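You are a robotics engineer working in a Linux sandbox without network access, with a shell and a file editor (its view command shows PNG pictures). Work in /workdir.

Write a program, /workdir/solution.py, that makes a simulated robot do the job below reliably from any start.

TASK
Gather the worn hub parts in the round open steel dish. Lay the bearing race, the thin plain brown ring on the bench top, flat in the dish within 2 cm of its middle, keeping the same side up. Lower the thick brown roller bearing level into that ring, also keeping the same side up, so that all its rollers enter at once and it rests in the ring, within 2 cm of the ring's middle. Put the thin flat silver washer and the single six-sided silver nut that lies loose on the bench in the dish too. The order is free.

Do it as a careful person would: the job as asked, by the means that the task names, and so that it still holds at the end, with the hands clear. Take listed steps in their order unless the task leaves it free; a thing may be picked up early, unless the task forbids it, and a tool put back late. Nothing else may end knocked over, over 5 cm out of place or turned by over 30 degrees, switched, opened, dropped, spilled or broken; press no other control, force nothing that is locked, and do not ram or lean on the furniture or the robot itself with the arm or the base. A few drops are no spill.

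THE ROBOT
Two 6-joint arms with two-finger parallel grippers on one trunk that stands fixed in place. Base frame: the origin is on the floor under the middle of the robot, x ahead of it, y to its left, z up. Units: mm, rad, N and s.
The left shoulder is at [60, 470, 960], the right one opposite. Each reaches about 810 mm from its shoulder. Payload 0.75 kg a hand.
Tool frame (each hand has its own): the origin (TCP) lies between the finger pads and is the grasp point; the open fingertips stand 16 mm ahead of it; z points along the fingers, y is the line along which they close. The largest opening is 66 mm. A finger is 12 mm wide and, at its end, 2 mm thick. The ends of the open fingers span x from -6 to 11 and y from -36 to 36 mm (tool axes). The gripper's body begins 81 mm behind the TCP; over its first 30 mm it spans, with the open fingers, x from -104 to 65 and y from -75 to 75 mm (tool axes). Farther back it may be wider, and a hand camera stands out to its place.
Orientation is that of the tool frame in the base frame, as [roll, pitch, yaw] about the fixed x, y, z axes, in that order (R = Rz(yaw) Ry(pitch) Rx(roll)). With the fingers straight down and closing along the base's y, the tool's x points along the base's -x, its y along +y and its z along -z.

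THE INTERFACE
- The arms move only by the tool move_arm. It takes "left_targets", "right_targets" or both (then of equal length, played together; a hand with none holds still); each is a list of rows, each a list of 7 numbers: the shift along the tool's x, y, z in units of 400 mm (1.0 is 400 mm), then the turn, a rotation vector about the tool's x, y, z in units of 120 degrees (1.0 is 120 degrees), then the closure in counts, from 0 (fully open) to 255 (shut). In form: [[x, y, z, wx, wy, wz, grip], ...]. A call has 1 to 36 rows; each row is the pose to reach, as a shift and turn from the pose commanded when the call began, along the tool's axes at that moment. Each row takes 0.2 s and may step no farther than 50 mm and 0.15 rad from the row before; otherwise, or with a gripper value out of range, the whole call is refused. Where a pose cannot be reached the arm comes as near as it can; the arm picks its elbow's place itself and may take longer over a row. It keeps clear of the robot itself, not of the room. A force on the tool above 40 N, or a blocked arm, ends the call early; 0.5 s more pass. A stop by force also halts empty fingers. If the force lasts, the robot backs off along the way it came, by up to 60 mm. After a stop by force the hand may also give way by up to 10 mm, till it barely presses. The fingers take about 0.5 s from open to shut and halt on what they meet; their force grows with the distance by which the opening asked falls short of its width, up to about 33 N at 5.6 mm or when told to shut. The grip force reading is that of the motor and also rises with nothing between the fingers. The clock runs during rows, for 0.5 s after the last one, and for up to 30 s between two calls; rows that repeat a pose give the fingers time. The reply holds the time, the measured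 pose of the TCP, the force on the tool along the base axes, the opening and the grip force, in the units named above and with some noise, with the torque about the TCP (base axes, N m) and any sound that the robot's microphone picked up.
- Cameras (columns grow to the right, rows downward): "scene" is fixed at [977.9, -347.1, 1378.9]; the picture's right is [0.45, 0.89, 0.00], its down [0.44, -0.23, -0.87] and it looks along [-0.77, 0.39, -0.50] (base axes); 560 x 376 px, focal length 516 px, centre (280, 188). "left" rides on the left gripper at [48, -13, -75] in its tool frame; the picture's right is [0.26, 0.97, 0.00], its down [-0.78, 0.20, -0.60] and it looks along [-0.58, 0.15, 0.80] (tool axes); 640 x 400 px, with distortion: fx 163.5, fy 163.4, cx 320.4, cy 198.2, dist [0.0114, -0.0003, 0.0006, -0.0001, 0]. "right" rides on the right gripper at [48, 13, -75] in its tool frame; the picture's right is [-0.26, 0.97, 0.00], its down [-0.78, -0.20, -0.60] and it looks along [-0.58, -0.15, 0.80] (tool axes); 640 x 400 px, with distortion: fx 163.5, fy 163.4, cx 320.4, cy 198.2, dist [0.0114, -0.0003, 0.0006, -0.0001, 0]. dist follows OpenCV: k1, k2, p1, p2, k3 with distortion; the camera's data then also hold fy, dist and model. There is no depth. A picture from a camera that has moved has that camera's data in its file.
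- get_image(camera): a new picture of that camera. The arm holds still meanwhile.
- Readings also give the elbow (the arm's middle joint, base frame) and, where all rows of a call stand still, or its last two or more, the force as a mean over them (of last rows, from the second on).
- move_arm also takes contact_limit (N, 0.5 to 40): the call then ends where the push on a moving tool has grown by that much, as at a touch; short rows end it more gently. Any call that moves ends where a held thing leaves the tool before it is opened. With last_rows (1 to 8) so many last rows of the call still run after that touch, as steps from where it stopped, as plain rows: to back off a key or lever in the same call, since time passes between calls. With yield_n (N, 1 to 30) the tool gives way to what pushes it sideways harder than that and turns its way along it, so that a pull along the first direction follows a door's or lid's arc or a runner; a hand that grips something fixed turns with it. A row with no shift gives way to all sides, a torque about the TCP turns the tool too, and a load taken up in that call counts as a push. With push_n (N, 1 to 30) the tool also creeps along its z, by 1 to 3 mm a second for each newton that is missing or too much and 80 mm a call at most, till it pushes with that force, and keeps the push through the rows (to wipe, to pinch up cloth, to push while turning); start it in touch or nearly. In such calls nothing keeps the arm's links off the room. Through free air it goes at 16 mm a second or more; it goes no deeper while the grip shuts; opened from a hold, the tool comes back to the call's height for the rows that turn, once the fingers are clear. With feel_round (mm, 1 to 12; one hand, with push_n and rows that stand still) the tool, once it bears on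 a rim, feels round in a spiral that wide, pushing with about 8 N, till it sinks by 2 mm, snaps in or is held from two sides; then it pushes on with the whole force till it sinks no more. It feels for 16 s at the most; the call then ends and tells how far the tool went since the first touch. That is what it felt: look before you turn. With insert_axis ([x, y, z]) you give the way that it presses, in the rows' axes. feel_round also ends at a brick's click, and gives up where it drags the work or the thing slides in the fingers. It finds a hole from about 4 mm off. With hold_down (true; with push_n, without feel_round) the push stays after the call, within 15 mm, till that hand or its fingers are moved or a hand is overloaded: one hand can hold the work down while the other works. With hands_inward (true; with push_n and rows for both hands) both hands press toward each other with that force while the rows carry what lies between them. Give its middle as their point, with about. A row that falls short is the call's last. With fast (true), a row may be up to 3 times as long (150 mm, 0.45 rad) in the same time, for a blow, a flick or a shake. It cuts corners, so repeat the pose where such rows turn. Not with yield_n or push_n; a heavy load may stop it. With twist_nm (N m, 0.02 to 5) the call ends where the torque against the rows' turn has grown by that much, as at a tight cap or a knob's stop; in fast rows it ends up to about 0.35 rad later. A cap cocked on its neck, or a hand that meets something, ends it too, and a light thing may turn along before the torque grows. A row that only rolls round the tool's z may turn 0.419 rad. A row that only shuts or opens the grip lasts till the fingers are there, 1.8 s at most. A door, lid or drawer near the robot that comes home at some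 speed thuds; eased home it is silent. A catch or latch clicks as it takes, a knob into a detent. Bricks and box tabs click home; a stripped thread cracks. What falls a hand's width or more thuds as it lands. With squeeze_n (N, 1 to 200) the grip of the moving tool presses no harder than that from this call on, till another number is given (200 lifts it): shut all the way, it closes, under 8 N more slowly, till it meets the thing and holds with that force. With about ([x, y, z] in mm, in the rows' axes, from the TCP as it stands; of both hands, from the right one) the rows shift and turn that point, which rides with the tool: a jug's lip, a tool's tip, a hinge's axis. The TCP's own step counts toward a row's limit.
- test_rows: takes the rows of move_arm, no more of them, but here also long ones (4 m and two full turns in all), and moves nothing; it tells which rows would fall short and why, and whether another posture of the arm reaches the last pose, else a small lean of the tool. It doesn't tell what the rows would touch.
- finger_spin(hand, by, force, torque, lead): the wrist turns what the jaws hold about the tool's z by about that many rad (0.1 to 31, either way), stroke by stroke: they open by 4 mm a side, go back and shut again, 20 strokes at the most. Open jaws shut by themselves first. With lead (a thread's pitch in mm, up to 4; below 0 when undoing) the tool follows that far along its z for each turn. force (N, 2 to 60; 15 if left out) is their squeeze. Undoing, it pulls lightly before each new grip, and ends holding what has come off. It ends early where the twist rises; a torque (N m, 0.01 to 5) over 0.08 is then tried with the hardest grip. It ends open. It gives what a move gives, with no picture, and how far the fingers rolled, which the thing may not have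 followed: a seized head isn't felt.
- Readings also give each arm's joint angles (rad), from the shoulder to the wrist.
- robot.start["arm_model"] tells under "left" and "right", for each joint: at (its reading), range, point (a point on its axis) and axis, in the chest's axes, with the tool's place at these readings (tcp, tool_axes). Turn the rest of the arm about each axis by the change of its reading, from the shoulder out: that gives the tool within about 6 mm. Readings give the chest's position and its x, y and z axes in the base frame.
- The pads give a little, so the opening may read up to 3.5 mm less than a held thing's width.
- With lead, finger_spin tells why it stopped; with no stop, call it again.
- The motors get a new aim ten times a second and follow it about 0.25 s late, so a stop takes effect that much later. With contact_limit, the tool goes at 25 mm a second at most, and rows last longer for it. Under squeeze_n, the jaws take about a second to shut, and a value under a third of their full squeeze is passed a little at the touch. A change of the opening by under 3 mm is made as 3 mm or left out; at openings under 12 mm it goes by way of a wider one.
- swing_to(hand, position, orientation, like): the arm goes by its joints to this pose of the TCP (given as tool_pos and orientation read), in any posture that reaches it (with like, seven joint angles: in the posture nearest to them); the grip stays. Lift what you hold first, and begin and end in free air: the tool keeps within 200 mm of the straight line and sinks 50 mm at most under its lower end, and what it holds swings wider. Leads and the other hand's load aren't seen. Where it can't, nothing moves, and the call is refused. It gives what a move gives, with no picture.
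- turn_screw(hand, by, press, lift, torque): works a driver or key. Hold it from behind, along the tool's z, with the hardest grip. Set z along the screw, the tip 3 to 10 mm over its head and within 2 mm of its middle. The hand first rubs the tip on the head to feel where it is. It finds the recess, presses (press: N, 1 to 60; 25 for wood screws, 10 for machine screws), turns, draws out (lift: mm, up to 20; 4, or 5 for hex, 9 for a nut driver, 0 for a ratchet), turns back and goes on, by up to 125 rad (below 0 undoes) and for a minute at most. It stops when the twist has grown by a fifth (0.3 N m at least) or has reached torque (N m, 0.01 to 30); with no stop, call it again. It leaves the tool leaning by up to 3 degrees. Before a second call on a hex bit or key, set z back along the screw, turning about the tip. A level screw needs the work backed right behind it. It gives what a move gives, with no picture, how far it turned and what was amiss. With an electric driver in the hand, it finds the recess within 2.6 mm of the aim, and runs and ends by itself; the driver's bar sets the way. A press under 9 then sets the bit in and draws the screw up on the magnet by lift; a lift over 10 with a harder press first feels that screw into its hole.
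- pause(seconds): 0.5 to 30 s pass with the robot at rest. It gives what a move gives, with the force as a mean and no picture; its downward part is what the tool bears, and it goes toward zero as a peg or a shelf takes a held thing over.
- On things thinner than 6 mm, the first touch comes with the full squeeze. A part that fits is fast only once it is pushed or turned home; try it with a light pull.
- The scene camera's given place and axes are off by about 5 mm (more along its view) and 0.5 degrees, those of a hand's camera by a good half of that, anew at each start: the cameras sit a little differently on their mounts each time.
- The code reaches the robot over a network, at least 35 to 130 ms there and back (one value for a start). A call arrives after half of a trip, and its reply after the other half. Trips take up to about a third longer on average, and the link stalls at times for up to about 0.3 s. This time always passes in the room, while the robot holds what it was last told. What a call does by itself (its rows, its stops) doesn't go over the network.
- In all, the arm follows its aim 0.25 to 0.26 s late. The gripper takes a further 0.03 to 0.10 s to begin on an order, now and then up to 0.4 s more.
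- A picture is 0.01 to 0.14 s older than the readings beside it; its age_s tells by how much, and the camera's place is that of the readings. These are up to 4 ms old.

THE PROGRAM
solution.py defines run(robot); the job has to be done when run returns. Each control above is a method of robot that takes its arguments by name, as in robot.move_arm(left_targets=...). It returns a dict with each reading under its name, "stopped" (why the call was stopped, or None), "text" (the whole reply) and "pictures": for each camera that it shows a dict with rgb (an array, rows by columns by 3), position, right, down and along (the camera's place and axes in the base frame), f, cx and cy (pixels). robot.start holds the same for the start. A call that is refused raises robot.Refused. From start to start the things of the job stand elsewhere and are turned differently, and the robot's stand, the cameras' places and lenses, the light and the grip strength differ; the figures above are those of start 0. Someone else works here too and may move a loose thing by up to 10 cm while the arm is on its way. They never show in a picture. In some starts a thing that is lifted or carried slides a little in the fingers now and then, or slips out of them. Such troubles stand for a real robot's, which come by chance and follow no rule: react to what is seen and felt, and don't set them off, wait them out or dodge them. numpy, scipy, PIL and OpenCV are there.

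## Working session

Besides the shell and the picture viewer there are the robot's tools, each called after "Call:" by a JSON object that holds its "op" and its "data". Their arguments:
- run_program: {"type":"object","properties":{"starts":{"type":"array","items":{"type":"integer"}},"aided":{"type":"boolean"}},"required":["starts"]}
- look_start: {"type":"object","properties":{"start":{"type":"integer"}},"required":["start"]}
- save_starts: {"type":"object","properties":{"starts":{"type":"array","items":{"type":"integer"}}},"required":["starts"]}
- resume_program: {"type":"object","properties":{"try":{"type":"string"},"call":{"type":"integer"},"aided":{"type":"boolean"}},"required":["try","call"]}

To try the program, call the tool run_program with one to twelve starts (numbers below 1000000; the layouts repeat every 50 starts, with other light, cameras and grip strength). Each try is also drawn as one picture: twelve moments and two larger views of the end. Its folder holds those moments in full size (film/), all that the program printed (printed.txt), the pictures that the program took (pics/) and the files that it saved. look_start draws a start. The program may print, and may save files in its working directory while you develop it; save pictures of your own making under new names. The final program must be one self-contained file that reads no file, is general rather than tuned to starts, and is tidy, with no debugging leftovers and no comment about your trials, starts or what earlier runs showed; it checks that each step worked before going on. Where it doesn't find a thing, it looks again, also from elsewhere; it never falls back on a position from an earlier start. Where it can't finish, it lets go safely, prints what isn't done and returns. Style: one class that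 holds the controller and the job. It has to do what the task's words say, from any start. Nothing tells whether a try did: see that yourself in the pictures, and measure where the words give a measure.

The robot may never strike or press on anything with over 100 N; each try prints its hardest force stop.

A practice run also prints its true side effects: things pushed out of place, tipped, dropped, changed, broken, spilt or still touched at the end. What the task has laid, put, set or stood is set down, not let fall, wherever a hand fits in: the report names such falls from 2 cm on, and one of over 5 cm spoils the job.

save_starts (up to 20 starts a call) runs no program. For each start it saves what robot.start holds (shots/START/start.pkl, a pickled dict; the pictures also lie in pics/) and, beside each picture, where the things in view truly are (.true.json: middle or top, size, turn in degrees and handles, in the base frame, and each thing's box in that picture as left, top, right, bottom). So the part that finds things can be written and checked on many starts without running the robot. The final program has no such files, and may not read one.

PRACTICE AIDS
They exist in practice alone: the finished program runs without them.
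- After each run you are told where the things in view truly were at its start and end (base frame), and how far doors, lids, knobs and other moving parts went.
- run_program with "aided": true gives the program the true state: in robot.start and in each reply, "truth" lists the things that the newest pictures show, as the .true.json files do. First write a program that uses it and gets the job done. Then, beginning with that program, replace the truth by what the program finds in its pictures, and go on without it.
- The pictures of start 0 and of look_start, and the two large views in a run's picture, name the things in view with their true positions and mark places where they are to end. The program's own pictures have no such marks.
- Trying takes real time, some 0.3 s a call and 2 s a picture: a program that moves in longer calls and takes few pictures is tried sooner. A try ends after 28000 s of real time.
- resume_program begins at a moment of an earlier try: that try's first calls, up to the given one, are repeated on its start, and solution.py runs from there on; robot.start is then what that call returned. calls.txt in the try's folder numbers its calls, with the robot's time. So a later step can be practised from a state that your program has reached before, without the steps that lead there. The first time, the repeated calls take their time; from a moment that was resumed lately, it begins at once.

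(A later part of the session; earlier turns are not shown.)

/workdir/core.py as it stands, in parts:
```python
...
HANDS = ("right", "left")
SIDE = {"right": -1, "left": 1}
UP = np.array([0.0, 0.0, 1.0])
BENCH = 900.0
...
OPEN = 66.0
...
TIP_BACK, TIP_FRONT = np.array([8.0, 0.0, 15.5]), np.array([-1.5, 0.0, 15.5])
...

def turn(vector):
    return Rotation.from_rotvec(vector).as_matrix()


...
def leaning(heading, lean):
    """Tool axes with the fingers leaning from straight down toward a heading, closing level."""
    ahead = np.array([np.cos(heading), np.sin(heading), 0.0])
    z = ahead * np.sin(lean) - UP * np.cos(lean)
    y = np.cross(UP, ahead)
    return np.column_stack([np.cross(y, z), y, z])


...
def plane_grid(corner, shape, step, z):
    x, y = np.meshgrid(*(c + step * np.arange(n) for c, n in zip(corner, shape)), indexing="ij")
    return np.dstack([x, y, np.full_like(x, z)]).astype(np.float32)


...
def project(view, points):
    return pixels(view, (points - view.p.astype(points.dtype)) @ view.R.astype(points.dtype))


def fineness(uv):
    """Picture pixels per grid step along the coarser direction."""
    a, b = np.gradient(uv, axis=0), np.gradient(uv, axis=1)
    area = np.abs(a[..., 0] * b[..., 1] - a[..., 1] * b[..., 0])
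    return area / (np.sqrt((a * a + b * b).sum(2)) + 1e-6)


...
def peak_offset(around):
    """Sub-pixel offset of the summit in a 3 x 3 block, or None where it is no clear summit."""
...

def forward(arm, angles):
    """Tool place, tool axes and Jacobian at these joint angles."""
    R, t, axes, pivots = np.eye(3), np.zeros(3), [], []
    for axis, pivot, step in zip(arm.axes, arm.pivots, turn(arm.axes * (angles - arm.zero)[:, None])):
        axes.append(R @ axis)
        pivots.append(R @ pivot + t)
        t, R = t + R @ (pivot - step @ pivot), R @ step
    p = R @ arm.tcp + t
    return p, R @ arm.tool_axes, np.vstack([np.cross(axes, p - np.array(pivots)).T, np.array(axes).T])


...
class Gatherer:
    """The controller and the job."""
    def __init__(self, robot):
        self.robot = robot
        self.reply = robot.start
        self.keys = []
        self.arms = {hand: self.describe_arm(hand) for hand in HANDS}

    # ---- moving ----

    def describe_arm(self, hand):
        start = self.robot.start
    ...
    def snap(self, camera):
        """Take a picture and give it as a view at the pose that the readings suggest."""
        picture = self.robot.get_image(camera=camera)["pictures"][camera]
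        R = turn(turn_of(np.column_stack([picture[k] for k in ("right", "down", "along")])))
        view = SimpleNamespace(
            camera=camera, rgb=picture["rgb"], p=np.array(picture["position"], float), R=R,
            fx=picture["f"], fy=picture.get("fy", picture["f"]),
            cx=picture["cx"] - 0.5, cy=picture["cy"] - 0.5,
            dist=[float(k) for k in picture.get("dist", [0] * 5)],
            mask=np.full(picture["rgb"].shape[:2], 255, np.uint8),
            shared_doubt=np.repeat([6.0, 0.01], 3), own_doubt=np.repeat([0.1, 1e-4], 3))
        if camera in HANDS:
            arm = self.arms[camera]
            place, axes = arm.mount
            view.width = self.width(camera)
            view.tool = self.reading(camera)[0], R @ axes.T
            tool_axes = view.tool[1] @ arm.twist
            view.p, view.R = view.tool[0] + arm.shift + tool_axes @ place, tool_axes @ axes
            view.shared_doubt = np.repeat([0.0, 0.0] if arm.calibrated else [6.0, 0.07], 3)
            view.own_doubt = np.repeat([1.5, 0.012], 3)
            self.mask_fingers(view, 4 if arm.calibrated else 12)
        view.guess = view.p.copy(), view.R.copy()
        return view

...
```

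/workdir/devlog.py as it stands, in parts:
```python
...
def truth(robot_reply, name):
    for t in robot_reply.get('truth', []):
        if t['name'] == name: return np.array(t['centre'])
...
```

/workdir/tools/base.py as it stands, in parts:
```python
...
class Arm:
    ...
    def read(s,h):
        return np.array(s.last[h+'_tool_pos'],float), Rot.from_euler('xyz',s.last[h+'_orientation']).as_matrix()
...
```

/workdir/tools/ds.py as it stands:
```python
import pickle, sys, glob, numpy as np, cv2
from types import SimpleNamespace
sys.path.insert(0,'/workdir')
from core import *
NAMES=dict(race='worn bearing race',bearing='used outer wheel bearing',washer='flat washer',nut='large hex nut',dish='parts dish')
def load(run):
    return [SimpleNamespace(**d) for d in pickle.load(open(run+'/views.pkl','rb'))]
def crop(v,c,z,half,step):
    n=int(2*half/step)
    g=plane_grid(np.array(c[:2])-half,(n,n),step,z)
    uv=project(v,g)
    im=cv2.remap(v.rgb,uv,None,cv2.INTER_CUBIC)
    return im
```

View /workdir/view/m.png

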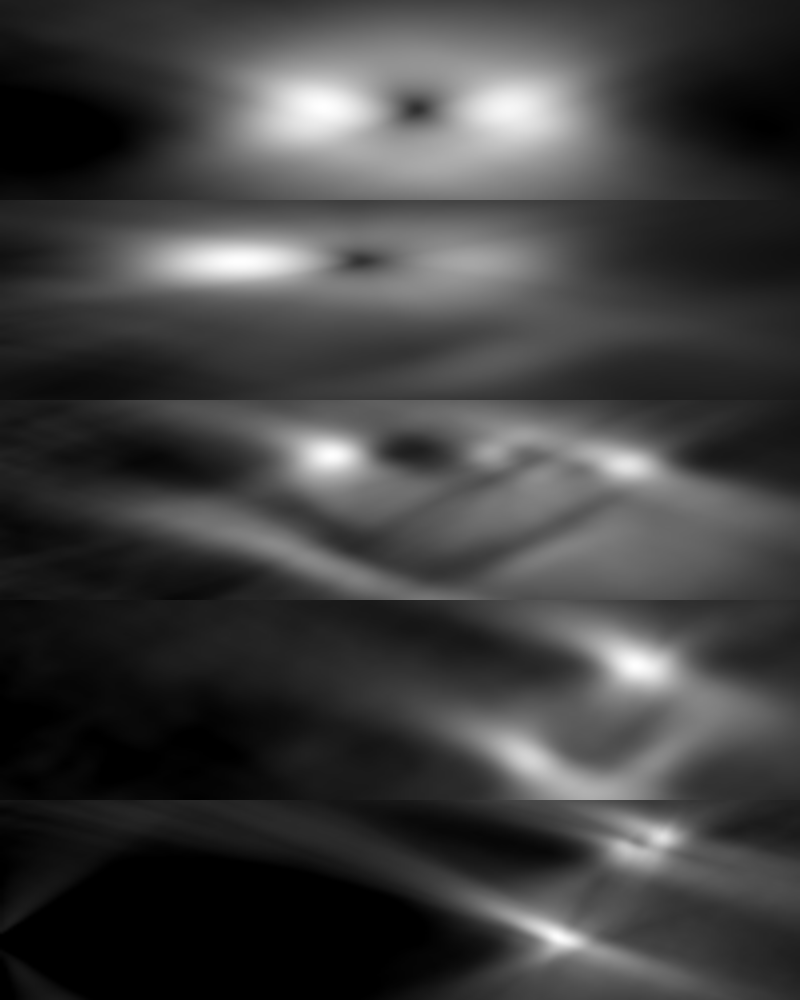

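```bash
cd /workdir/tools && python3 - <<'EOF'
import json,glob,collections
d=collections.defaultdict(list)
for s in range(30):
    seen={}
    for f in glob.glob(f'/workdir/shots/{s}/pics/*.true.json'):
        for t in json.load(open(f))['things']: seen[t['name']]=t
    for n,t in seen.items():
        if 'centre' in t and 'size' in t: d[n].append((tuple(t['size']),tuple(t['centre'])))
import numpy as np
for n,v in d.items():
    s=np.array([a for a,b in v]); c=np.array([b for a,b in v])
    print(n,len(v),s.min(0),s.max(0),c.min(0),c.max(0))
EOF
cat > d1.py <<'EOF'
from ds import *
import time
from scipy.ndimage import maximum_filter
np.set_printoptions(precision=2,suppress=True,linewidth=220)
CIRCLES={"dish":[(63.2,13.5),(74.8,41.8)],"race":[(32.0,13.3),(26.9,0.5)],"bearing":[(15.4,16.4),(22.6,16.9),(28.4,14.9)],"washer":[(13.1,2),(8.6,2)],"nut":[(5.5,11),(9.7,10.7)]}
def tones(v):
    l=np.log(v.rgb.astype(np.float32)+12)
    return cv2.GaussianBlur(np.dstack([l.mean(2),CH*(l[...,2]-l[...,0]),CH*(l[...,0]+l[...,2]-2*l[...,1])/1.7]),(0,0),0.5)
CH=float(sys.argv[1]) if len(sys.argv)>1 else 1.5
def kernels(r,step):
    n=int(r/step)+2; a=np.arange(-n,n+1)*step; w=a[:,None]+1j*a[None,:]
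    ring=np.maximum(0,1-np.abs(np.abs(w)-r)/step); ring/=ring.sum()
    u=w/(np.abs(w)+1e-9)
    return ring.astype(np.float32),u
def ring_map(v,corner,shape,step,r,z):
    uv=project(v,plane_grid(corner,shape,step,z))
    fine=fineness(uv)/step
    w=(cv2.remap(v.mask,uv,None,cv2.INTER_NEAREST)>0)*np.minimum(fine,1.0).astype(np.float32)
    top=cv2.remap(v.tones,uv,None,cv2.INTER_CUBIC)
    top=cv2.GaussianBlur(top,(0,0),0.7)
    gx=cv2.Sobel(top,-1,0,1,ksize=3)/8/step; gy=cv2.Sobel(top,-1,1,0,ksize=3)/8/step
    xx,yy,xy=(gx*gx).sum(2),(gy*gy).sum(2),(gx*gy).sum(2)
    E=xx+yy
    den=0.5*E+0.5*cv2.GaussianBlur(E,(0,0),2.0/step)+(0.012*np.minimum(fine,1.5))**2+1e-7
    ring,u=kernels(r,step)
    f=lambda a,k: cv2.filter2D(a.astype(np.float32),-1,k.astype(np.float32),borderType=cv2.BORDER_CONSTANT)
    S=f((xx-yy)/den*w,ring*(u*u).real)+f(2*xy/den*w,ring*(u*u).imag)
    sg=[f(gx[...,c]/np.sqrt(den)*w,ring*u.real)+f(gy[...,c]/np.sqrt(den)*w,ring*u.imag) for c in range(3)]
    return np.array([S]+sg),f(w,ring)
if __name__=='__main__':
  out={}
  corner=np.array([200.,-560]);
  for run in sorted(glob.glob('/workdir/runs/00[78]_*')):
    vs=[v for v in load(run) if v.tag=='survey']
    for v in vs: v.tones=tones(v)
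    t=time.time()
    for name,circ in CIRCLES.items():
        step={'dish':2.,'race':1.25,'bearing':1.25}.get(name,1.)
        shape=(int(520/step),int(1000/step))
        F=[];W=0
        for r,z in circ:
            res=[ring_map(v,corner,shape,step,r,900+z) for v in vs]
            F.append(sum(a for a,b in res)); W=W+sum(b for a,b in res)
        F=np.array(F)/(W+0.5*len(circ))
        S=F[:,0].sum(0)
        c=np.array(vs[0].truth[NAMES[name]]['centre'][:2])
        pk=np.argwhere((S==maximum_filter(S,15))&(S>0.1)); pk=pk[np.argsort(-S[tuple(pk.T)])][:40]
        d=np.linalg.norm(corner+pk*step-c,axis=1)
        k=np.argmax(d<9); far=np.argmax(d>9)
        print(run[-6:],name,'true %.2f W %.1f'%(S[tuple(pk[k])],W[tuple(pk[k])]/len(circ)),'false %.2f'%S[tuple(pk[far])],corner+pk[far]*step,F[:,1:,pk[k][0],pk[k][1]].ravel())
    print(time.time()-t)
EOF
python3 d1.py | sort -k2,2 -s
```

```text
worn bearing race 30 [66. 64. 14.] [66. 64. 14.] [306. -47. 907.] [521. 259. 907.]
used outer wheel bearing 30 [57. 56. 17.] [57. 56. 17.] [ 285. -410.  908.] [532. -30. 908.]
flat washer 30 [26. 26.  2.] [26. 26.  2.] [ 260. -192.  901.] [400. 246. 901.]
parts dish 30 [150. 146.  42.] [150. 146.  42.] [ 426. -183.  921.] [583. 120. 921.]
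large hex nut 30 [22. 19. 11.] [22. 19. 11.] [ 320. -200.  905.] [420.  50. 905.]
hand ratchet 25 [216.  32.  20.] [216.  32.  20.] [500. 218. 910.] [550. 468. 910.]
grease brush 22 [174.  19.   7.] [174.  19.   7.] [348. 363. 904.] [448. 613. 904.]
battery pack 10 [40. 40. 74.] [40. 40. 74.] [630.  99. 921.] [680. 349. 921.]
hub dust cap 13 [82. 82. 40.] [82. 82. 40.] [580. 580. 920.] [630. 720. 920.]
short socket 13 [21. 21. 29.] [26. 26. 29.] [ 568. -550.  918.] [ 641. -300.  918.]
deep socket 7 [17. 17. 62.] [21. 21. 62.] [ 644. -400.  935.] [ 664. -150.  935.]
cordless ratchet 7 [ 42.  42. 258.] [ 42.  42. 258.] [630. 239. 921.] [680. 489. 921.]
9.015251159667969
8.947462558746338
8.951303243637085
9.027929782867432
9.14104676246643
9.143560886383057
9.91452932357788
start4 bearing true 0.63 W 1.6 false 0.26 [266.25 430.  ] [ 0.24  0.09  0.02 -0.14 -0.03 -0.    0.11 -0.02 -0.01]
start0 bearing true 0.60 W 1.6 false 0.25 [497.5   21.25] [ 0.18  0.1   0.01 -0.15 -0.07  0.    0.   -0.04 -0.03]
start1 bearing true 0.58 W 1.9 false 0.24 [488.75 -12.5 ] [ 0.2   0.09  0.02 -0.15 -0.07 -0.01  0.05 -0.02 -0.02]
start2 bearing true 0.46 W 1.3 false 0.25 [492.5 -95. ] [ 0.19  0.1   0.01 -0.04 -0.08 -0.01  0.04 -0.02 -0.01]
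start5 bearing true 0.61 W 1.7 false 0.30 [ 641.25 -255.  ] [ 0.22  0.05  0.01 -0.18 -0.07 -0.   -0.07  0.01 -0.02]
start6 bearing true 0.52 W 1.6 false 0.27 [ 506.25 -167.5 ] [ 0.12  0.15  0.02 -0.08 -0.06 -0.01  0.07 -0.   -0.01]
start8 bearing true 0.59 W 2.0 false 0.31 [ 628.75 -111.25] [ 0.16  0.14  0.02 -0.08 -0.11 -0.01  0.1  -0.04 -0.02]
start4 dish true 0.45 W 1.2 false 0.16 [ 200. -182.] [-0.16 -0.01  0.01 -0.06 -0.13 -0.  ]
start0 dish true 0.64 W 1.8 false 0.15 [ 706. -178.] [-0.29 -0.01  0.   -0.1  -0.12 -0.02]
start1 dish true 0.64 W 2.0 false 0.17 [450. 354.] [-0.29 -0.03 -0.   -0.22 -0.09 -0.03]
start2 dish true 0.63 W 1.7 false 0.15 [200.  44.] [-0.26 -0.03  0.   -0.16 -0.14 -0.02]
start5 dish true 0.65 W 1.8 false 0.16 [452.  20.] [-0.28 -0.02  0.   -0.15 -0.14 -0.02]
start6 dish true 0.65 W 1.8 false 0.17 [714. 160.] [-0.33 -0.03 -0.01 -0.13 -0.13 -0.02]
start8 dish true 0.73 W 2.1 false 0.19 [ 696. -206.] [-0.37 -0.01  0.   -0.21 -0.16 -0.02]
start4 nut true 0.77 W 1.2 false 0.28 [605. 273.] [ 0.39  0.04  0.01 -0.27 -0.15 -0.02]
start0 nut true 0.96 W 2.5 false 0.37 [ 660. -241.] [ 0.47  0.02  0.   -0.39 -0.11 -0.01]
start1 nut true 0.80 W 1.8 false 0.27 [380. -37.] [ 0.4  -0.05  0.   -0.34 -0.02 -0.01]
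start2 nut true 0.73 W 1.1 false 0.37 [501. 312.] [ 0.38 -0.01 -0.02 -0.29 -0.1   0.  ]
start5 nut true 0.83 W 1.4 false 0.42 [504. 425.] [ 0.41  0.04 -0.   -0.31 -0.13 -0.02]
start6 nut true 0.88 W 1.8 false 0.37 [ 472. -418.] [ 0.44  0.    0.01 -0.36 -0.07 -0.02]
start8 nut true 0.84 W 1.3 false 0.42 [ 609. -185.] [ 0.41 -0.    0.   -0.34 -0.09 -0.02]
start4 race true 0.71 W 2.4 false 0.37 [ 535.   -251.25] [ 0.15  0.01 -0.01 -0.18 -0.17  0.02]
start0 race true 0.66 W 1.8 false 0.33 [261.25 428.75] [ 0.1   0.03 -0.01 -0.29 -0.04  0.03]
start1 race true 0.73 W 2.0 false 0.33 [ 467.5  -276.25] [ 0.08 -0.   -0.01 -0.29 -0.1   0.02]
start2 race true 0.60 W 1.3 false 0.36 [ 368.75 -373.75] [ 0.1   0.03 -0.01 -0.25 -0.11  0.03]
start5 race true 0.74 W 2.0 false 0.33 [ 357.5  -243.75] [ 0.16  0.02 -0.02 -0.33 -0.07  0.03]
start6 race true 0.70 W 1.8 false 0.39 [ 463.75 -408.75] [ 0.13  0.03 -0.01 -0.32 -0.04  0.02]
start8 race true 0.57 W 1.4 false 0.36 [435.   -31.25] [ 0.12  0.07 -0.02 -0.23 -0.11  0.02]
start4 washer true 0.91 W 2.2 false 0.32 [417. 275.] [-0.26 -0.23 -0.03  0.32  0.16  0.02]
start0 washer true 0.90 W 2.0 false 0.35 [372. -98.] [-0.31 -0.21 -0.03  0.33  0.18  0.02]
start1 washer true 0.93 W 2.0 false 0.38 [ 371. -201.] [-0.37 -0.16 -0.03  0.42  0.06  0.01]
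start2 washer true 0.81 W 1.3 false 0.37 [502. 318.] [-0.22 -0.27 -0.02  0.23  0.27  0.02]
start5 washer true 0.85 W 1.3 false 0.35 [ 649. -260.] [-0.35 -0.16 -0.02  0.36  0.13  0.01]
start6 washer true 0.74 W 1.3 false 0.43 [ 372. -199.] [-0.15 -0.27 -0.05  0.18  0.25  0.05]
start8 washer true 0.86 W 1.5 false 0.45 [ 618. -185.] [-0.21 -0.26 -0.05  0.23  0.26  0.05]
```

```bash
cd /workdir && python3 - <<'EOF'
import pickle,numpy as np
np.set_printoptions(precision=2,suppress=True,linewidth=200)
s=pickle.load(open('shots/0/start.pkl','rb'))
for h in('right','left'):
    m=s['arm_model'][h]
    for k in m: print(h,k,np.array(m[k]).round(2).tolist())
print([k for k in s])
EOF
ls runs/008_start2/film; python3 - <<'EOF'
import cv2,glob,numpy as np
fs=sorted(glob.glob('/workdir/runs/008_start[26]/film/*'))
ims=[cv2.resize(cv2.imread(f),(560,376)) for f in fs if 'png' in f or 'jpg' in f]
print(len(ims))
sel=[ims[i] for i in (4,5,7,8,9,10)]+[ims[len(ims)//2+i] for i in (5,8,9)]
cv2.imwrite('/workdir/view/m.png',np.vstack([np.hstack(sel[i:i+3]) for i in (0,3,6)]))
EOF
```

```text
right at [1.04, 0.2, 0.0, 1.08, 0.0, 1.87, 1.04]
right range [[-3.05, 3.05], [-1.82, 1.22], [0.0, 0.0], [0.03, 3.11], [-3.05, 3.05], [-1.83, 2.2], [-3.05, 3.05]]
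right point [[60.0, -470.0, -48.0], [60.0, -470.0, 0.0], [60.0, -470.0, 0.0], [120.0, -367.2, 281.7], [216.5, -201.6, 339.0], [264.8, -118.9, 367.6], [264.1, -119.8, 262.9]]
right axis [[0.0, 0.0, 1.0], [-0.86, 0.5, 0.0], [0.0, 0.0, 0.0], [-0.86, 0.5, 0.0], [0.48, 0.83, 0.29], [-0.86, 0.5, 0.0], [-0.01, -0.01, -1.0]]
00_0s.png
01_0s.png
02_12s.png
03_18s.png
04_28s.png
05_39s.png
06_44s.png
07_57s.png
08_64s.png
09_70s.png
10_80s.png
11_80s.png
24Traceback (most recent call last):
  File "<stdin>", line 6, in <module>
numpy._core._exceptions._UFuncOutputCastingError: Cannot cast ufunc 'multiply' output from dtype('float64') to dtype('bool') with casting rule 'same_kind'
```

View /workdir/view/m.png

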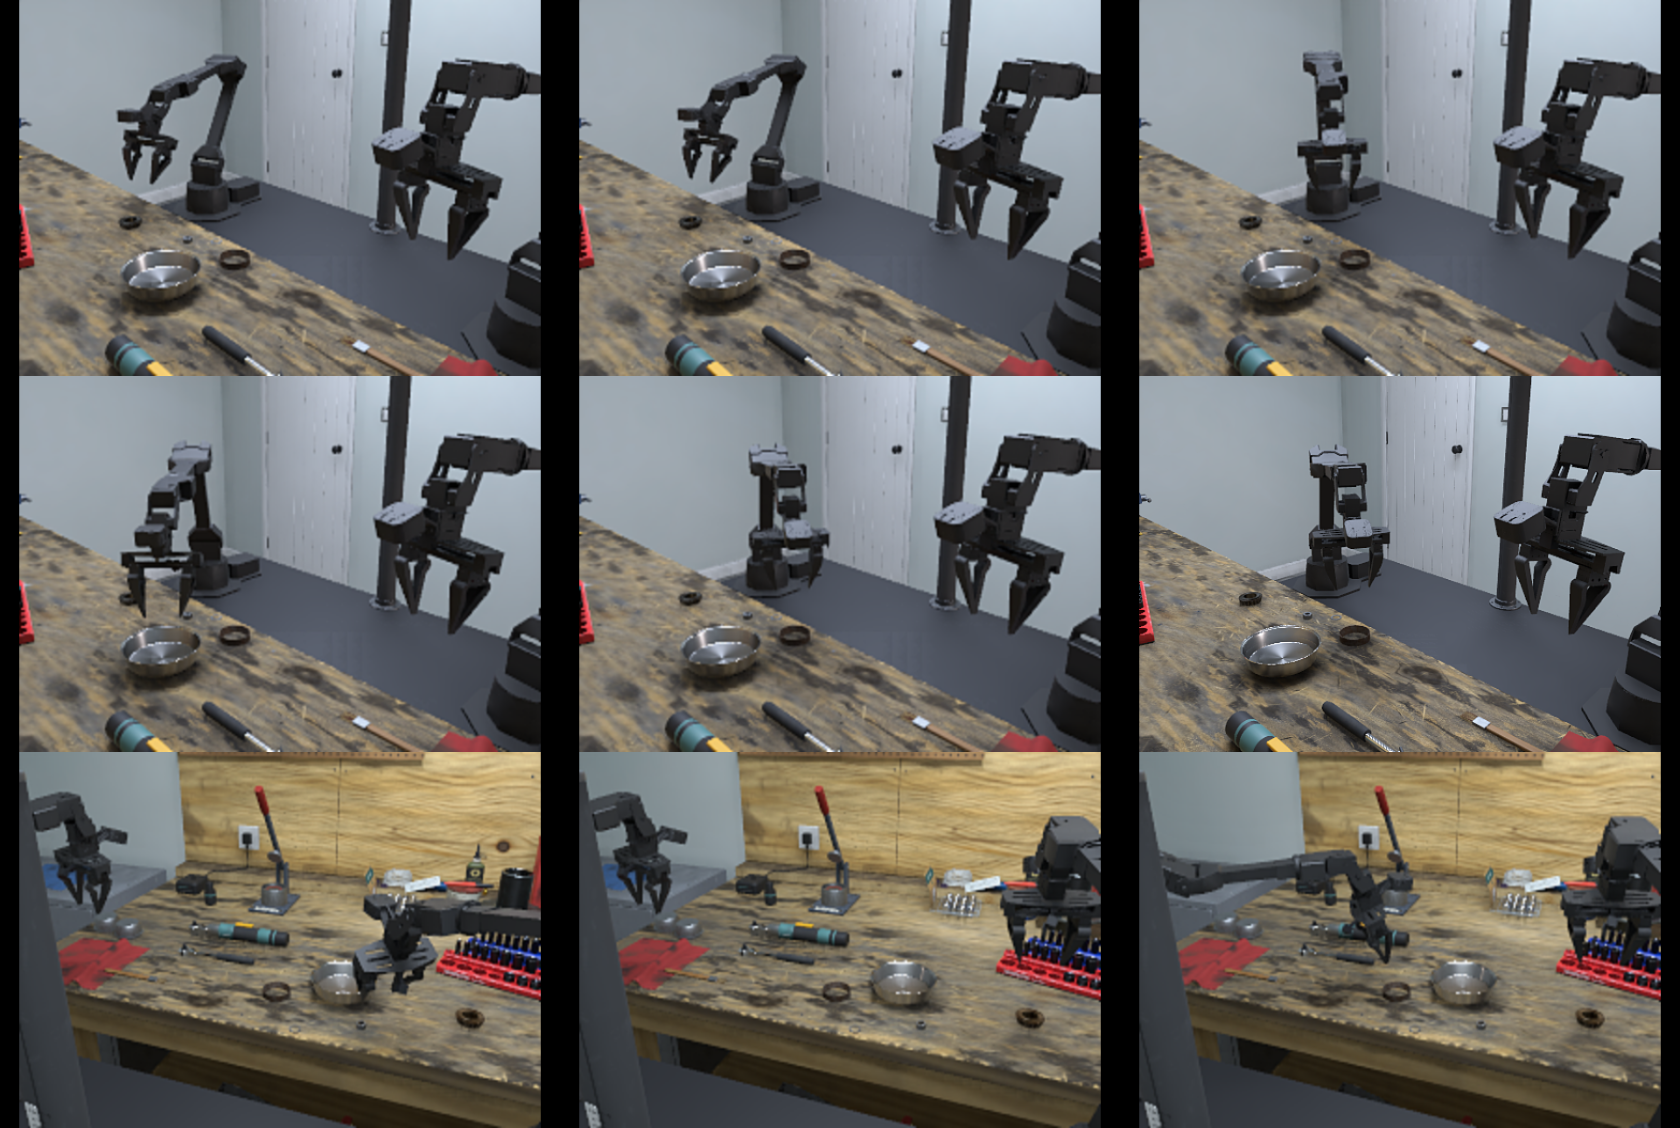

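```bash
cd /workdir && python3 - <<'EOF'
s=open('core.py').read()
s=s.replace('''

def turn(vector):''','''
# Each thing: radius and height, its round edges as (radius, height, +1 if more silvery outside),
# and its grip: opening before it, widths that show a hold, heights of fingertips and contact.
THINGS = {
    "dish": SimpleNamespace(
        radius=75.5, height=42.0, step=1.5, edges=((63.2, 13.5, -1), (74.8, 41.8, -1))),
    "race": SimpleNamespace(
        radius=32.7, height=14.0, step=1.0, edges=((32.0, 13.3, 0.5), (26.9, 0.5, -1)),
        opening=24.0, held=(1.0, 12.0), tips=4.0, contact=10.0, walls=(-30.0, 30.0)),
    "bearing": SimpleNamespace(
        radius=28.5, height=17.0, step=1.0, edges=((15.4, 16.4, 1), (22.6, 16.9, -1), (28.4, 14.9, 0)),
        opening=OPEN, held=(48.0, 60.0), tips=9.0, contact=14.5, walls=(0.0,)),
    "washer": SimpleNamespace(
        radius=13.1, height=2.0, step=0.8, edges=((13.1, 2.0, -1), (8.6, 2.0, 1)),
        opening=40.0, held=(19.0, 29.0), tips=0.0, contact=1.3, walls=(0.0,)),
    "nut": SimpleNamespace(
        radius=11.0, height=11.0, step=0.8, edges=((5.5, 11.0, 1), (9.7, 10.7, -1)),
        opening=38.0, held=(14.0, 24.0), tips=3.0, contact=7.0, walls=(0.0,)),
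}
ORDER = ("washer", "nut", "race", "bearing")
DISH_FLOOR, SEAT = 14.0, 6.5
WORK_MIDDLE, WORK_REACH = np.array([440.0, -70.0]), np.array([215.0, 450.0])
LEANS = np.radians([6, 13, 20, 27, 33, 39, 45])
SKEWS = np.radians([0, -20, 20, -40, 40, -65, 65, -90, 90])


def turn(vector):''',1)
s=s.replace('''def forward(arm, angles):''','''def tones(rgb):
    """Brightness, blueness and a third hue as logarithms, so that the light's colour drops out."""
    red, green, blue = cv2.split(np.log(rgb.astype(np.float32) + 12))
    return cv2.GaussianBlur(np.dstack([(red + green + blue) / 3, 1.5 * (blue - red),
                                       0.9 * (red + blue - 2 * green)]), (0, 0), 0.5)


def edge_evidence(view, edge, corner, shape, step, foot):
    """For each grid point: how well the view shows this edge round it, and how much of it."""
    radius, height, sign = edge
    uv = project(view, plane_grid(corner, shape, step, foot + height))
    fine = fineness(uv) / step
    weight = (cv2.remap(view.mask, uv, None, cv2.INTER_NEAREST) > 0) * np.minimum(fine, 1)
    top = cv2.GaussianBlur(cv2.remap(view.tones, uv, None, cv2.INTER_CUBIC), (0, 0), 0.7)
    slope = (cv2.Sobel(top, -1, 0, 1) + 1j * cv2.Sobel(top, -1, 1, 0)) / (8 * step)
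    energy = (np.abs(slope) ** 2).sum(2)
    scale = ((energy + cv2.GaussianBlur(energy, (0, 0), 2 / step)) / 2
             + (0.012 * np.minimum(fine, 1.5)) ** 2 + 1e-7)
    lines = (slope ** 2).sum(2) / scale * weight
    silver = slope[..., :2].sum(2) / np.sqrt(scale) * weight
    ticks = np.arange(-int(radius / step) - 2, int(radius / step) + 3) * step
    spokes = ticks[:, None] + 1j * ticks
    ring = np.maximum(0, 1 - np.abs(np.abs(spokes) - radius) / step)
    ring, outward = ring / ring.sum(), np.exp(1j * np.angle(spokes))

    def gather(field, kernel):
        return cv2.filter2D(field.astype(np.float32), -1, (kernel * ring).astype(np.float32),
                            borderType=cv2.BORDER_CONSTANT)

    terms = ((lines, outward ** 2), (silver, 0.4 * sign * outward))
    evidence = sum(gather(f.real, k.real) + gather(f.imag, k.imag) for f, k in terms)
    return np.array([evidence, gather(weight, 1.0)])


def find(thing, views, middle, reach, foot, taken=()):
    """Best place of a thing within reach of a point and off the taken discs, and its score."""
    step, half = thing.step, np.broadcast_to(reach, 2) + thing.radius + 4
    corner, shape = middle[:2] - half, (2 * half / step).astype(int)
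    evidence, seen = sum(edge_evidence(view, edge, corner, shape, step, foot)
                         for view in views for edge in thing.edges) / len(thing.edges)
    score = evidence / (seen + 0.3)
    grid = plane_grid(corner, shape, step, foot)[..., :2]
    free = (np.abs(grid - middle[:2]) <= reach).all(2)
    for centre, radius in taken:
        free &= np.linalg.norm(grid - centre[:2], axis=2) > radius
    i, j = np.unravel_index(np.where(free, score, -9).argmax(), score.shape)
    offset = peak_offset(score[i - 1:i + 2, j - 1:j + 2]) if free[i, j] else None
    place = grid[i, j] + (0 if offset is None else offset * step)
    return np.r_[place, foot], score[i, j] * free[i, j]


def hand_points(inner, outer):
    """Points on the fingers, sweeping between two openings, and on the body behind them."""
    back = np.arange(0, 75, 3.0)
    points = [np.column_stack([x, side * y, 15.5 - back])
              for x in (8 + 0.21 * back, -1.5 - 0.35 * back)
              for y in (inner / 2 + 0.1 * back, outer / 2 + np.minimum(3 + 0.4 * back, 26))
              for side in (-1, 1)]
    body = [(x, y, -81) for x in (25, -25) for y in range(-75, 76, 6)]
    body += [(x, y, z) for x, z in ((45, -73), (55, -77), (65, -81), (65, -95), (65, -111))
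             for y in range(-36, 37, 6)]
    return np.vstack(points + [body])


def clearance(points, places):
    """Least distance from the points to the things at these places."""
    least = 99.0
    for name, place in places.items():
        thing, local = THINGS[name], points - place
        r, z = np.hypot(local[:, 0], local[:, 1]), local[:, 2]
        hollow = np.interp(z, (DISH_FLOOR, thing.height), (63, 72)) if name == "dish" else 0
        beside = np.maximum(np.maximum(r - thing.radius, hollow - r), 0)
        least = min(least, np.hypot(beside, np.maximum(z - thing.height, 0)).min())
    return least


def foot_in_hand(thing, lean, wall):
    """Where the middle of a thing's underside lies in the tool frame when it is rightly gripped."""
    rise, tip_length = thing.contact - thing.tips, TIP_BACK[0] - TIP_FRONT[0]
    back = -rise * np.tan(lean + 0.21)
    front = min(rise / np.tan(lean),
                tip_length * np.cos(lean) - (rise - tip_length * np.sin(lean)) * np.tan(lean - 0.34))
    return TIP_BACK + leaning(0, lean).T @ [(back + front) / 2, wall, -thing.tips]


def strain(arm, p, R):
    """How awkward a true tool pose is for the arm; infinite where it is out of safe reach."""
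    fingers = (R @ arm.twist.T)[:, 2]
    wrist = p - arm.shift - arm.hand_length * fingers - arm.shoulder
    span, out = np.linalg.norm(wrist), np.hypot(*wrist[:2])
    if not 190 < span < 600:
        return np.inf
    pitch = np.arctan2(wrist[2], out) - np.arccos(span / 606)
    bend = np.arccos(fingers @ np.r_[wrist[:2] / out * np.cos(pitch), np.sin(pitch)])
    excess = np.array([(span - 565) / 14, (270 - span) / 30, (0.7 - bend) / 0.15])
    return (np.maximum(excess, 0) ** 2).sum() if bend > 0.3 else np.inf


def forward(arm, angles):''',1)
s=s.replace('''        self.keys = []
''','''        self.keys = []
        self.places = {}
        self.in_dish = set()
        self.failures = []
        self.active = None
''',1)
s=s.replace('''camera=camera, rgb=picture["rgb"], p=''','''camera=camera, rgb=picture["rgb"], tones=tones(picture["rgb"]),
            p=''',1)
s+='''
    def taken(self, name, places):
        """Discs where this thing cannot lie because another one does."""
        inside = name in self.in_dish
        return [(place, THINGS[other].radius + 0.5 * THINGS[name].radius)
                for other, place in places.items()
                if other != name and (other in self.in_dish) == inside
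                and not (inside and {name, other} == {"race", "bearing"})]

    def find_all(self, views):
        found = {}
        for name, thing in THINGS.items():
            place, score = find(thing, views, WORK_MIDDLE, WORK_REACH, BENCH, self.taken(name, found))
            log("found", name, place, score)
            if score > 0.45:
                found[name] = place
        self.places = found

    def spot(self, name, view, reach=120):
        """Look for a thing at and round its last place; True if it is seen."""
        last = self.places[name]
        for span, least in ((8, 0.4), (reach, 0.5)):
            place, score = find(THINGS[name], [view], last, span, last[2], self.taken(name, self.places))
            log("spot", name, span, place, score)
            if score > least:
                self.places[name] = place
                return True
        return False

    # ---- planning ----

    def goals(self, name):
        """Places where the part may be set down, each with a cost."""
        floor = self.places["dish"] + UP * DISH_FLOOR
        if name == "bearing":
            return [(self.places["race"] + UP * SEAT, 0.0)]
        angles = np.radians(np.arange(0, 360, 15))
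        ways = np.column_stack([np.cos(angles), np.sin(angles), 0 * angles])
        others = [(self.places[n], THINGS[n].radius) for n in self.in_dish if n != name]
        goals = []
        for radius in (0.1, 6, 11) if name == "race" else (59 - THINGS[name].radius,):
            for goal in floor + radius * (ways[::2] if name == "race" else ways):
                gap = min([np.linalg.norm(goal - p) - r - THINGS[name].radius for p, r in others] + [12])
                apart = max([np.linalg.norm(goal - p) for p, _ in others] + [0])
                cost = (radius / 9) ** 2 if name == "race" else (apart / 35) ** 2
                if gap > 0:
                    goals.append((goal, cost + ((12 - gap) / 4) ** 2))
        return goals

    def stance(self, hand, name, goals, lean, grip, rise):
        """Cheapest way to have the part at one of the goals with this lean and grip."""
        arm, thing = self.arms[hand], THINGS[name]
        points = hand_points(thing.held[0], thing.opening)
        others = {n: p for n, p in self.places.items()
                  if n != name and not (name == "bearing" and n == "race" and n in self.in_dish)}
        best = SimpleNamespace(cost=np.inf)
        for goal, extra in goals:
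            bearing = np.arctan2(*(goal - arm.shoulder)[1::-1])
            for skew in SKEWS:
                cost = extra + 2.5 * skew ** 2 + 1.5 * lean
                if cost >= best.cost:
                    break
                R = leaning(bearing + skew, lean)
                p = goal - R @ grip
                cost += max(strain(arm, p, R), strain(arm, p + UP * rise, R))
                if cost < best.cost:
                    gap = clearance(p + points @ R.T, others)
                    cost += (max(0, 11 - gap) / 2.5) ** 2 + 60 * (gap < 2)
                if cost < best.cost:
                    best = SimpleNamespace(cost=cost, hand=hand, goal=goal, R=R, lean=lean, grip=grip)
        return best

    def plan(self, name):
        """Cheapest pair of stances, at the part and at its goal, that one hand can take."""
        thing, goals, best = THINGS[name], self.goals(name), (np.inf, None, None)
        for hand in HANDS:
            for wall in thing.walls:
                picks, puts = ([self.stance(hand, name, where, lean, foot_in_hand(thing, lean, wall), rise)
                                for lean in LEANS] for where, rise in (([(self.places[name], 0)], 30), (goals, 42)))
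                for i, pick in enumerate(picks):
                    for j, put in enumerate(puts):
                        if i == j or name == "washer":
                            cost = pick.cost + put.cost + 4 * abs(LEANS[i] - LEANS[j])
                            cost += 8 * LEANS[i] ** 2 * (name == "washer")
                            if cost < best[0]:
                                best = cost, pick, put
        log("plan", name, best[0], best[1] and (best[1].hand, np.degrees([best[1].lean, best[2].lean]), best[1].cost, best[2].cost))
        return best[1:]
'''
open('core.py','w').write(s)
EOF
cat > tools/p1.py <<'EOF'
import sys,json,glob,pickle,time; sys.path.insert(0,'/workdir')
import core; from core import *
from ds import NAMES
np.set_printoptions(precision=0,suppress=True,linewidth=200)
core.log=lambda *a:None
class Rb: pass
for s in range(int(sys.argv[1]),int(sys.argv[2])):
    r=Rb(); r.start=pickle.load(open(f'/workdir/shots/{s}/start.pkl','rb'))
    g=Gatherer(r); seen={}
    for f in glob.glob(f'/workdir/shots/{s}/pics/*.true.json'):
        for t in json.load(open(f))['things']: seen[t['name']]=t
    g.places={n:np.r_[seen[NAMES[n]]['centre'][:2],900.] for n in THINGS}
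    line='%2d dish %s '%(s,g.places['dish'][:2]); t=time.time()
    for n in ORDER:
        a,b=g.plan(n)
        if a is None: line+='| %s NONE '%n; continue
        def skew(x): return np.degrees(np.arctan2(x.R[1,2],x.R[0,2])-np.arctan2(*(x.goal-g.arms[x.hand].shoulder)[1::-1]))
        line+='| %s %s L%2.0f/%2.0f S%3.0f/%3.0f c%4.1f/%4.1f '%(n[0],a.hand[0],np.degrees(a.lean),np.degrees(b.lean),skew(a),skew(b),a.cost,b.cost)
        g.places[n]=b.goal; g.in_dish.add(n)
    print(line,'%.1fs'%(time.time()-t))
EOF
cd tools && python3 p1.py 0 30
```

```text
 0 dish [530.  -3.] | w l L13/27 S -0/  0 c 0.3/80.1 | n r L45/45 S 20/  0 c 6.2/14.5 | r r L33/33 S  0/ 20 c 0.9/ 4.3 | b l L45/45 S-20/-20 c 1.6/ 1.6  0.8s
 1 dish [ 519. -144.] | w r L 6/39 S  0/-20 c 0.2/ 4.6 | n r L27/27 S 20/ 40 c 1.3/ 7.9 | r r L27/27 S 20/-20 c 1.3/ 3.3 | b r L13/13 S -0/  0 c 0.3/ 0.3  0.8s
 2 dish [470. -67.] | w r L 6/33 S  0/  0 c 0.2/ 4.4 | n r L39/39 S-40/-40 c 2.2/11.3 | r r L13/13 S  0/ -0 c 0.3/ 1.9 | b r L13/13 S  0/ -0 c 0.3/ 0.3  0.9s
 3 dish [478. -98.] | w r L20/33 S -0/  0 c 1.4/ 5.8 | n r L39/39 S-40/-40 c 2.2/10.0 | r r L27/27 S  0/-20 c 0.7/ 2.7 | b r L13/13 S  0/  0 c 0.3/ 0.3  0.9s
 4 dish [583.  12.] | w l L 6/33 S  0/  0 c 0.2/80.3 | n l L39/39 S-20/  0 c 1.3/81.4 | r l L45/45 S-40/  0 c 2.4/ 7.5 | b r L45/45 S-40/  0 c 2.4/ 4.5  1.7s
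 5 dish [457. -48.] | w r L20/33 S  0/  0 c 0.6/ 5.0 | n r L39/39 S-40/ 40 c 2.2/10.8 | r l L39/39 S-20/-20 c 2.0/ 3.6 | b r L13/13 S -0/  0 c 0.3/ 0.5  1.8s
 6 dish [ 488. -136.] | w r L 6/20 S  0/ 20 c 0.2/ 5.2 | n r L20/20 S  0/-40 c 0.5/ 8.6 | r r L20/20 S  0/ -0 c 0.6/ 2.1 | b r L 6/ 6 S  0/  0 c 0.2/ 0.2  1.5s
 7 dish [460. -80.] | w r L 6/33 S  0/  0 c 0.2/ 4.5 | n r L27/27 S-20/-40 c 1.3/11.7 | r r L20/20 S  0/  0 c 0.5/ 2.3 | b r L13/13 S  0/  0 c 0.3/ 0.3  1.5s
 8 dish [460. 120.] | w l L 6/13 S  0/-20 c 0.2/ 6.0 | n l L20/20 S  0/ 40 c 0.5/ 7.0 | r l L 6/ 6 S  0/ -0 c 0.2/ 1.8 | b l L27/27 S  0/  0 c 0.7/ 0.7  1.5s
 9 dish [ 426. -183.] | w r L 6/13 S  0/ 20 c 0.2/ 4.3 | n r L20/20 S  0/-40 c 0.7/ 8.7 | r r L20/20 S  0/  0 c 0.5/ 2.1 | b r L 6/ 6 S 20/  0 c 0.5/ 0.2  1.3s
10 dish [503. -70.] | w r L 6/33 S  0/  0 c 0.2/ 5.6 | n r L39/39 S-40/-40 c 2.2/10.3 | r r L33/33 S  0/-40 c 1.0/ 3.8 | b r L20/20 S  0/  0 c 0.5/ 0.5  1.3s
11 dish [479.  66.] | w l L13/33 S  0/  0 c 0.3/ 4.7 | n l L33/33 S  0/ 40 c 0.9/11.5 | r l L13/13 S  0/  0 c 0.3/ 2.0 | b r L39/39 S-40/  0 c 2.2/ 2.2  1.4s
12 dish [506. -90.] | w r L 6/39 S  0/ 20 c 0.2/ 4.8 | n r L33/33 S-40/-40 c 2.1/ 8.6 | r r L13/13 S  0/  0 c 0.3/ 2.3 | b r L20/20 S  0/  0 c 0.5/ 0.5  1.3s
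13 dish [ 467. -142.] | w r L 6/13 S  0/ 20 c 0.2/ 4.5 | n r L13/13 S  0/-40 c 0.3/ 8.2 | r r L27/27 S  0/-20 c 0.7/ 2.6 | b r L 6/ 6 S  0/  0 c 0.2/ 0.2  1.3s
14 dish [494. -47.] | w r L 6/39 S  0/ -0 c 0.2/ 4.2 | n r L39/39 S-40/-40 c 2.2/11.8 | r l L39/39 S-20/ 20 c 1.6/ 6.8 | b r L20/20 S  0/  0 c 0.5/ 0.6  1.4s
15 dish [ 473. -134.] | w r L 6/13 S  0/ 20 c 0.2/ 5.1 | n r L20/20 S  0/-40 c 0.5/ 8.0 | r r L13/13 S  0/  0 c 0.3/ 1.9 | b r L 6/ 6 S -0/  0 c 0.2/ 0.2  1.2s
16 dish [524.  51.] | w l L 6/39 S  0/  0 c 0.2/ 5.0 | n l L45/45 S 40/ 40 c 2.4/13.2 | r l L27/27 S  0/  0 c 1.0/ 3.0 | b r L45/45 S-40/  0 c 2.4/ 3.0  1.3s
17 dish [517. -39.] | w r L20/39 S  0/  0 c 0.5/ 4.6 | n r L45/45 S-40/-40 c 2.4/13.4 | r l L39/39 S-20/ 20 c 1.8/ 6.7 | b r L27/27 S-20/  0 c 1.0/ 0.7  1.3s
18 dish [ 484. -182.] | w r L 6/13 S  0/-20 c 0.2/ 5.5 | n r L13/13 S  0/ 40 c 0.3/ 7.2 | r r L27/27 S  0/  0 c 0.7/ 3.3 | b r L 6/ 6 S -0/ -0 c 0.2/ 0.2  1.3s
19 dish [481. -83.] | w r L13/33 S  0/  0 c 0.3/ 5.3 | n r L39/39 S-40/-40 c 2.2/10.5 | r l L39/39 S-20/ 20 c 1.3/12.5 | b r L13/13 S -0/  0 c 0.3/ 0.3  1.4s
20 dish [ 473. -161.] | w r L 6/13 S  0/-20 c 0.2/ 4.3 | n r L13/13 S  0/ 40 c 0.3/ 8.5 | r r L27/27 S  0/  0 c 0.7/ 3.2 | b r L 6/ 6 S  0/  0 c 0.2/ 0.2  1.7s
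21 dish [527. -70.] | w r L 6/39 S  0/ 20 c 0.2/ 4.9 | n r L39/39 S-40/-40 c 2.2/10.7 | r r L20/20 S  0/  0 c 0.5/ 2.6 | b r L27/27 S  0/  0 c 0.7/ 0.7  1.3s
22 dish [ 524. -135.] | w r L 6/39 S  0/-20 c 0.2/ 4.4 | n r L27/27 S-20/ 40 c 1.3/ 8.8 | r r L13/13 S -0/  0 c 0.3/ 2.0 | b r L13/13 S  0/  0 c 0.3/ 0.3  1.3s
23 dish [460. -80.] | w r L 6/33 S  0/  0 c 0.2/ 4.6 | n r L27/27 S-20/-40 c 1.3/11.7 | r r L27/27 S  0/-20 c 0.7/ 2.8 | b r L13/13 S  0/  0 c 0.3/ 0.3  1.4s
24 dish [489.  64.] | w l L 6/33 S  0/  0 c 0.2/ 4.9 | n l L33/33 S 20/ 40 c 1.2/11.9 | r l L20/20 S  0/  0 c 0.5/ 2.3 | b r L45/45 S-40/  0 c 2.4/ 1.7  1.1s
25 dish [560.  20.] | w l L 6/27 S  0/  0 c 0.2/80.1 | n l L45/45 S-40/  0 c 2.4/23.1 | r l L39/39 S-40/  0 c 2.2/ 8.3 | b r L45/45 S-40/-20 c 2.4/ 3.8  1.1s
26 dish [ 444. -131.] | w r L 6/13 S  0/  0 c 0.2/ 5.7 | n r L13/13 S  0/-65 c 0.3/ 9.7 | r r L13/13 S  0/-20 c 0.3/ 2.3 | b r L 6/ 6 S  0/  0 c 0.3/ 0.2  1.4s
27 dish [436. -40.] | w r L 6/39 S  0/-20 c 0.2/ 5.2 | n r L27/27 S-20/ 40 c 1.1/ 7.7 | r r L27/27 S-20/ 20 c 1.4/ 2.7 | b r L13/13 S  0/  0 c 0.3/ 0.3  1.7s
28 dish [469.  28.] | w l L 6/39 S  0/  0 c 0.2/ 4.8 | n l L39/39 S-40/-40 c 2.2/10.9 | r l L20/20 S  0/  0 c 0.5/ 2.2 | b r L33/33 S 20/ -0 c 2.0/ 0.9  1.6s
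29 dish [ 445. -143.] | w r L 6/13 S  0/ 20 c 0.2/ 5.3 | n r L13/13 S  0/-40 c 0.3/ 7.5 | r r L20/20 S 20/  0 c 0.9/ 2.2 | b r L 6/ 6 S  0/  0 c 0.2/ 0.2  1.5s
```

```bash
cd /workdir/tools && cat > o1.py <<'EOF'
import sys,pickle; sys.path.insert(0,'/workdir')
from core import *
ims=[]
cands=[]
for s in range(30):
    st=pickle.load(open(f'/workdir/shots/{s}/start.pkl','rb')); pic=st['pictures']['scene']
    v=SimpleNamespace(p=np.array(pic['position'],float),R=np.column_stack([pic[k] for k in('right','down','along')]),fx=pic['f'],fy=pic['f'],cx=pic['cx']-.5,cy=pic['cy']-.5,dist=[0]*5)
    for h in HANDS:
        p=np.array(st[h+'_tool_pos']); R=Rotation.from_euler('xyz',st[h+'_orientation']).as_matrix()
        c=project(v,(p+R@[0,0,-70.])[None])[0]; d=np.linalg.norm(p-v.p)
        if 60<c[0]<500 and 35<c[1]<330: cands.append((d,s,h,v,p,R,c,pic['rgb']))
cands.sort(key=lambda x:x[0]); print([(int(c[0]),c[1],c[2]) for c in cands])
for d,s,h,v,p,R,c,rgb in cands[:12]:
    k=380/(260*v.fx/d); M=np.array([[k,0,190-k*c[0]],[0,k,190-k*c[1]]])
    im=cv2.warpAffine(((rgb/255.)**0.55*255).astype(np.uint8)[...,::-1],M,(380,380),flags=cv2.INTER_CUBIC)
    box=np.array([[65,-75,-81],[65,75,-81],[-104,75,-81],[-104,-75,-81.]])
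    uv=project(v,p+box@R.T)@M[:,:2].T+M[:,2]
    cv2.polylines(im,[uv.astype(np.int32)],True,(0,255,255),1); cv2.line(im,tuple(uv[0].astype(int)),tuple(uv[1].astype(int)),(0,0,255),1)
    for q in project(v,p+np.array([[3,33,15.5],[3,-33,15.5],[48,13*-SIDE[h],-75]])@R.T)@M[:,:2].T+M[:,2]: cv2.circle(im,tuple(q.astype(int)),2,(0,255,0),-1)
    ims.append(im)
while len(ims)%4: ims.append(ims[0]*0)
cv2.imwrite('/workdir/view/m.png',np.vstack([np.hstack(ims[i:i+4]) for i in range(0,len(ims),4)]))
EOF
python3 o1.py
```

```text
[(570, 29, 'left'), (584, 2, 'left'), (612, 23, 'left'), (618, 11, 'left'), (629, 8, 'left'), (633, 15, 'left'), (655, 17, 'left'), (656, 4, 'left'), (672, 5, 'right'), (674, 10, 'left'), (675, 27, 'right'), (682, 12, 'right'), (690, 20, 'right'), (713, 28, 'right'), (753, 18, 'right'), (757, 19, 'right'), (768, 7, 'right'), (773, 3, 'left'), (776, 1, 'left'), (778, 26, 'right'), (782, 24, 'right'), (784, 21, 'left'), (790, 0, 'right'), (791, 16, 'right'), (791, 8, 'right'), (797, 5, 'left'), (803, 21, 'right'), (808, 1, 'right'), (813, 27, 'left'), (813, 25, 'right'), (816, 23, 'right'), (817, 17, 'right'), (830, 24, 'left'), (843, 10, 'right'), (847, 28, 'left'), (853, 6, 'right'), (855, 11, 'right'), (866, 4, 'right'), (941, 15, 'right'), (942, 25, 'left'), (947, 9, 'right'), (1140, 22, 'right'), (1153, 26, 'left'), (1158, 14, 'right'), (1158, 29, 'right'), (1174, 20, 'left'), (1191, 2, 'right'), (1250, 13, 'left')]
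```

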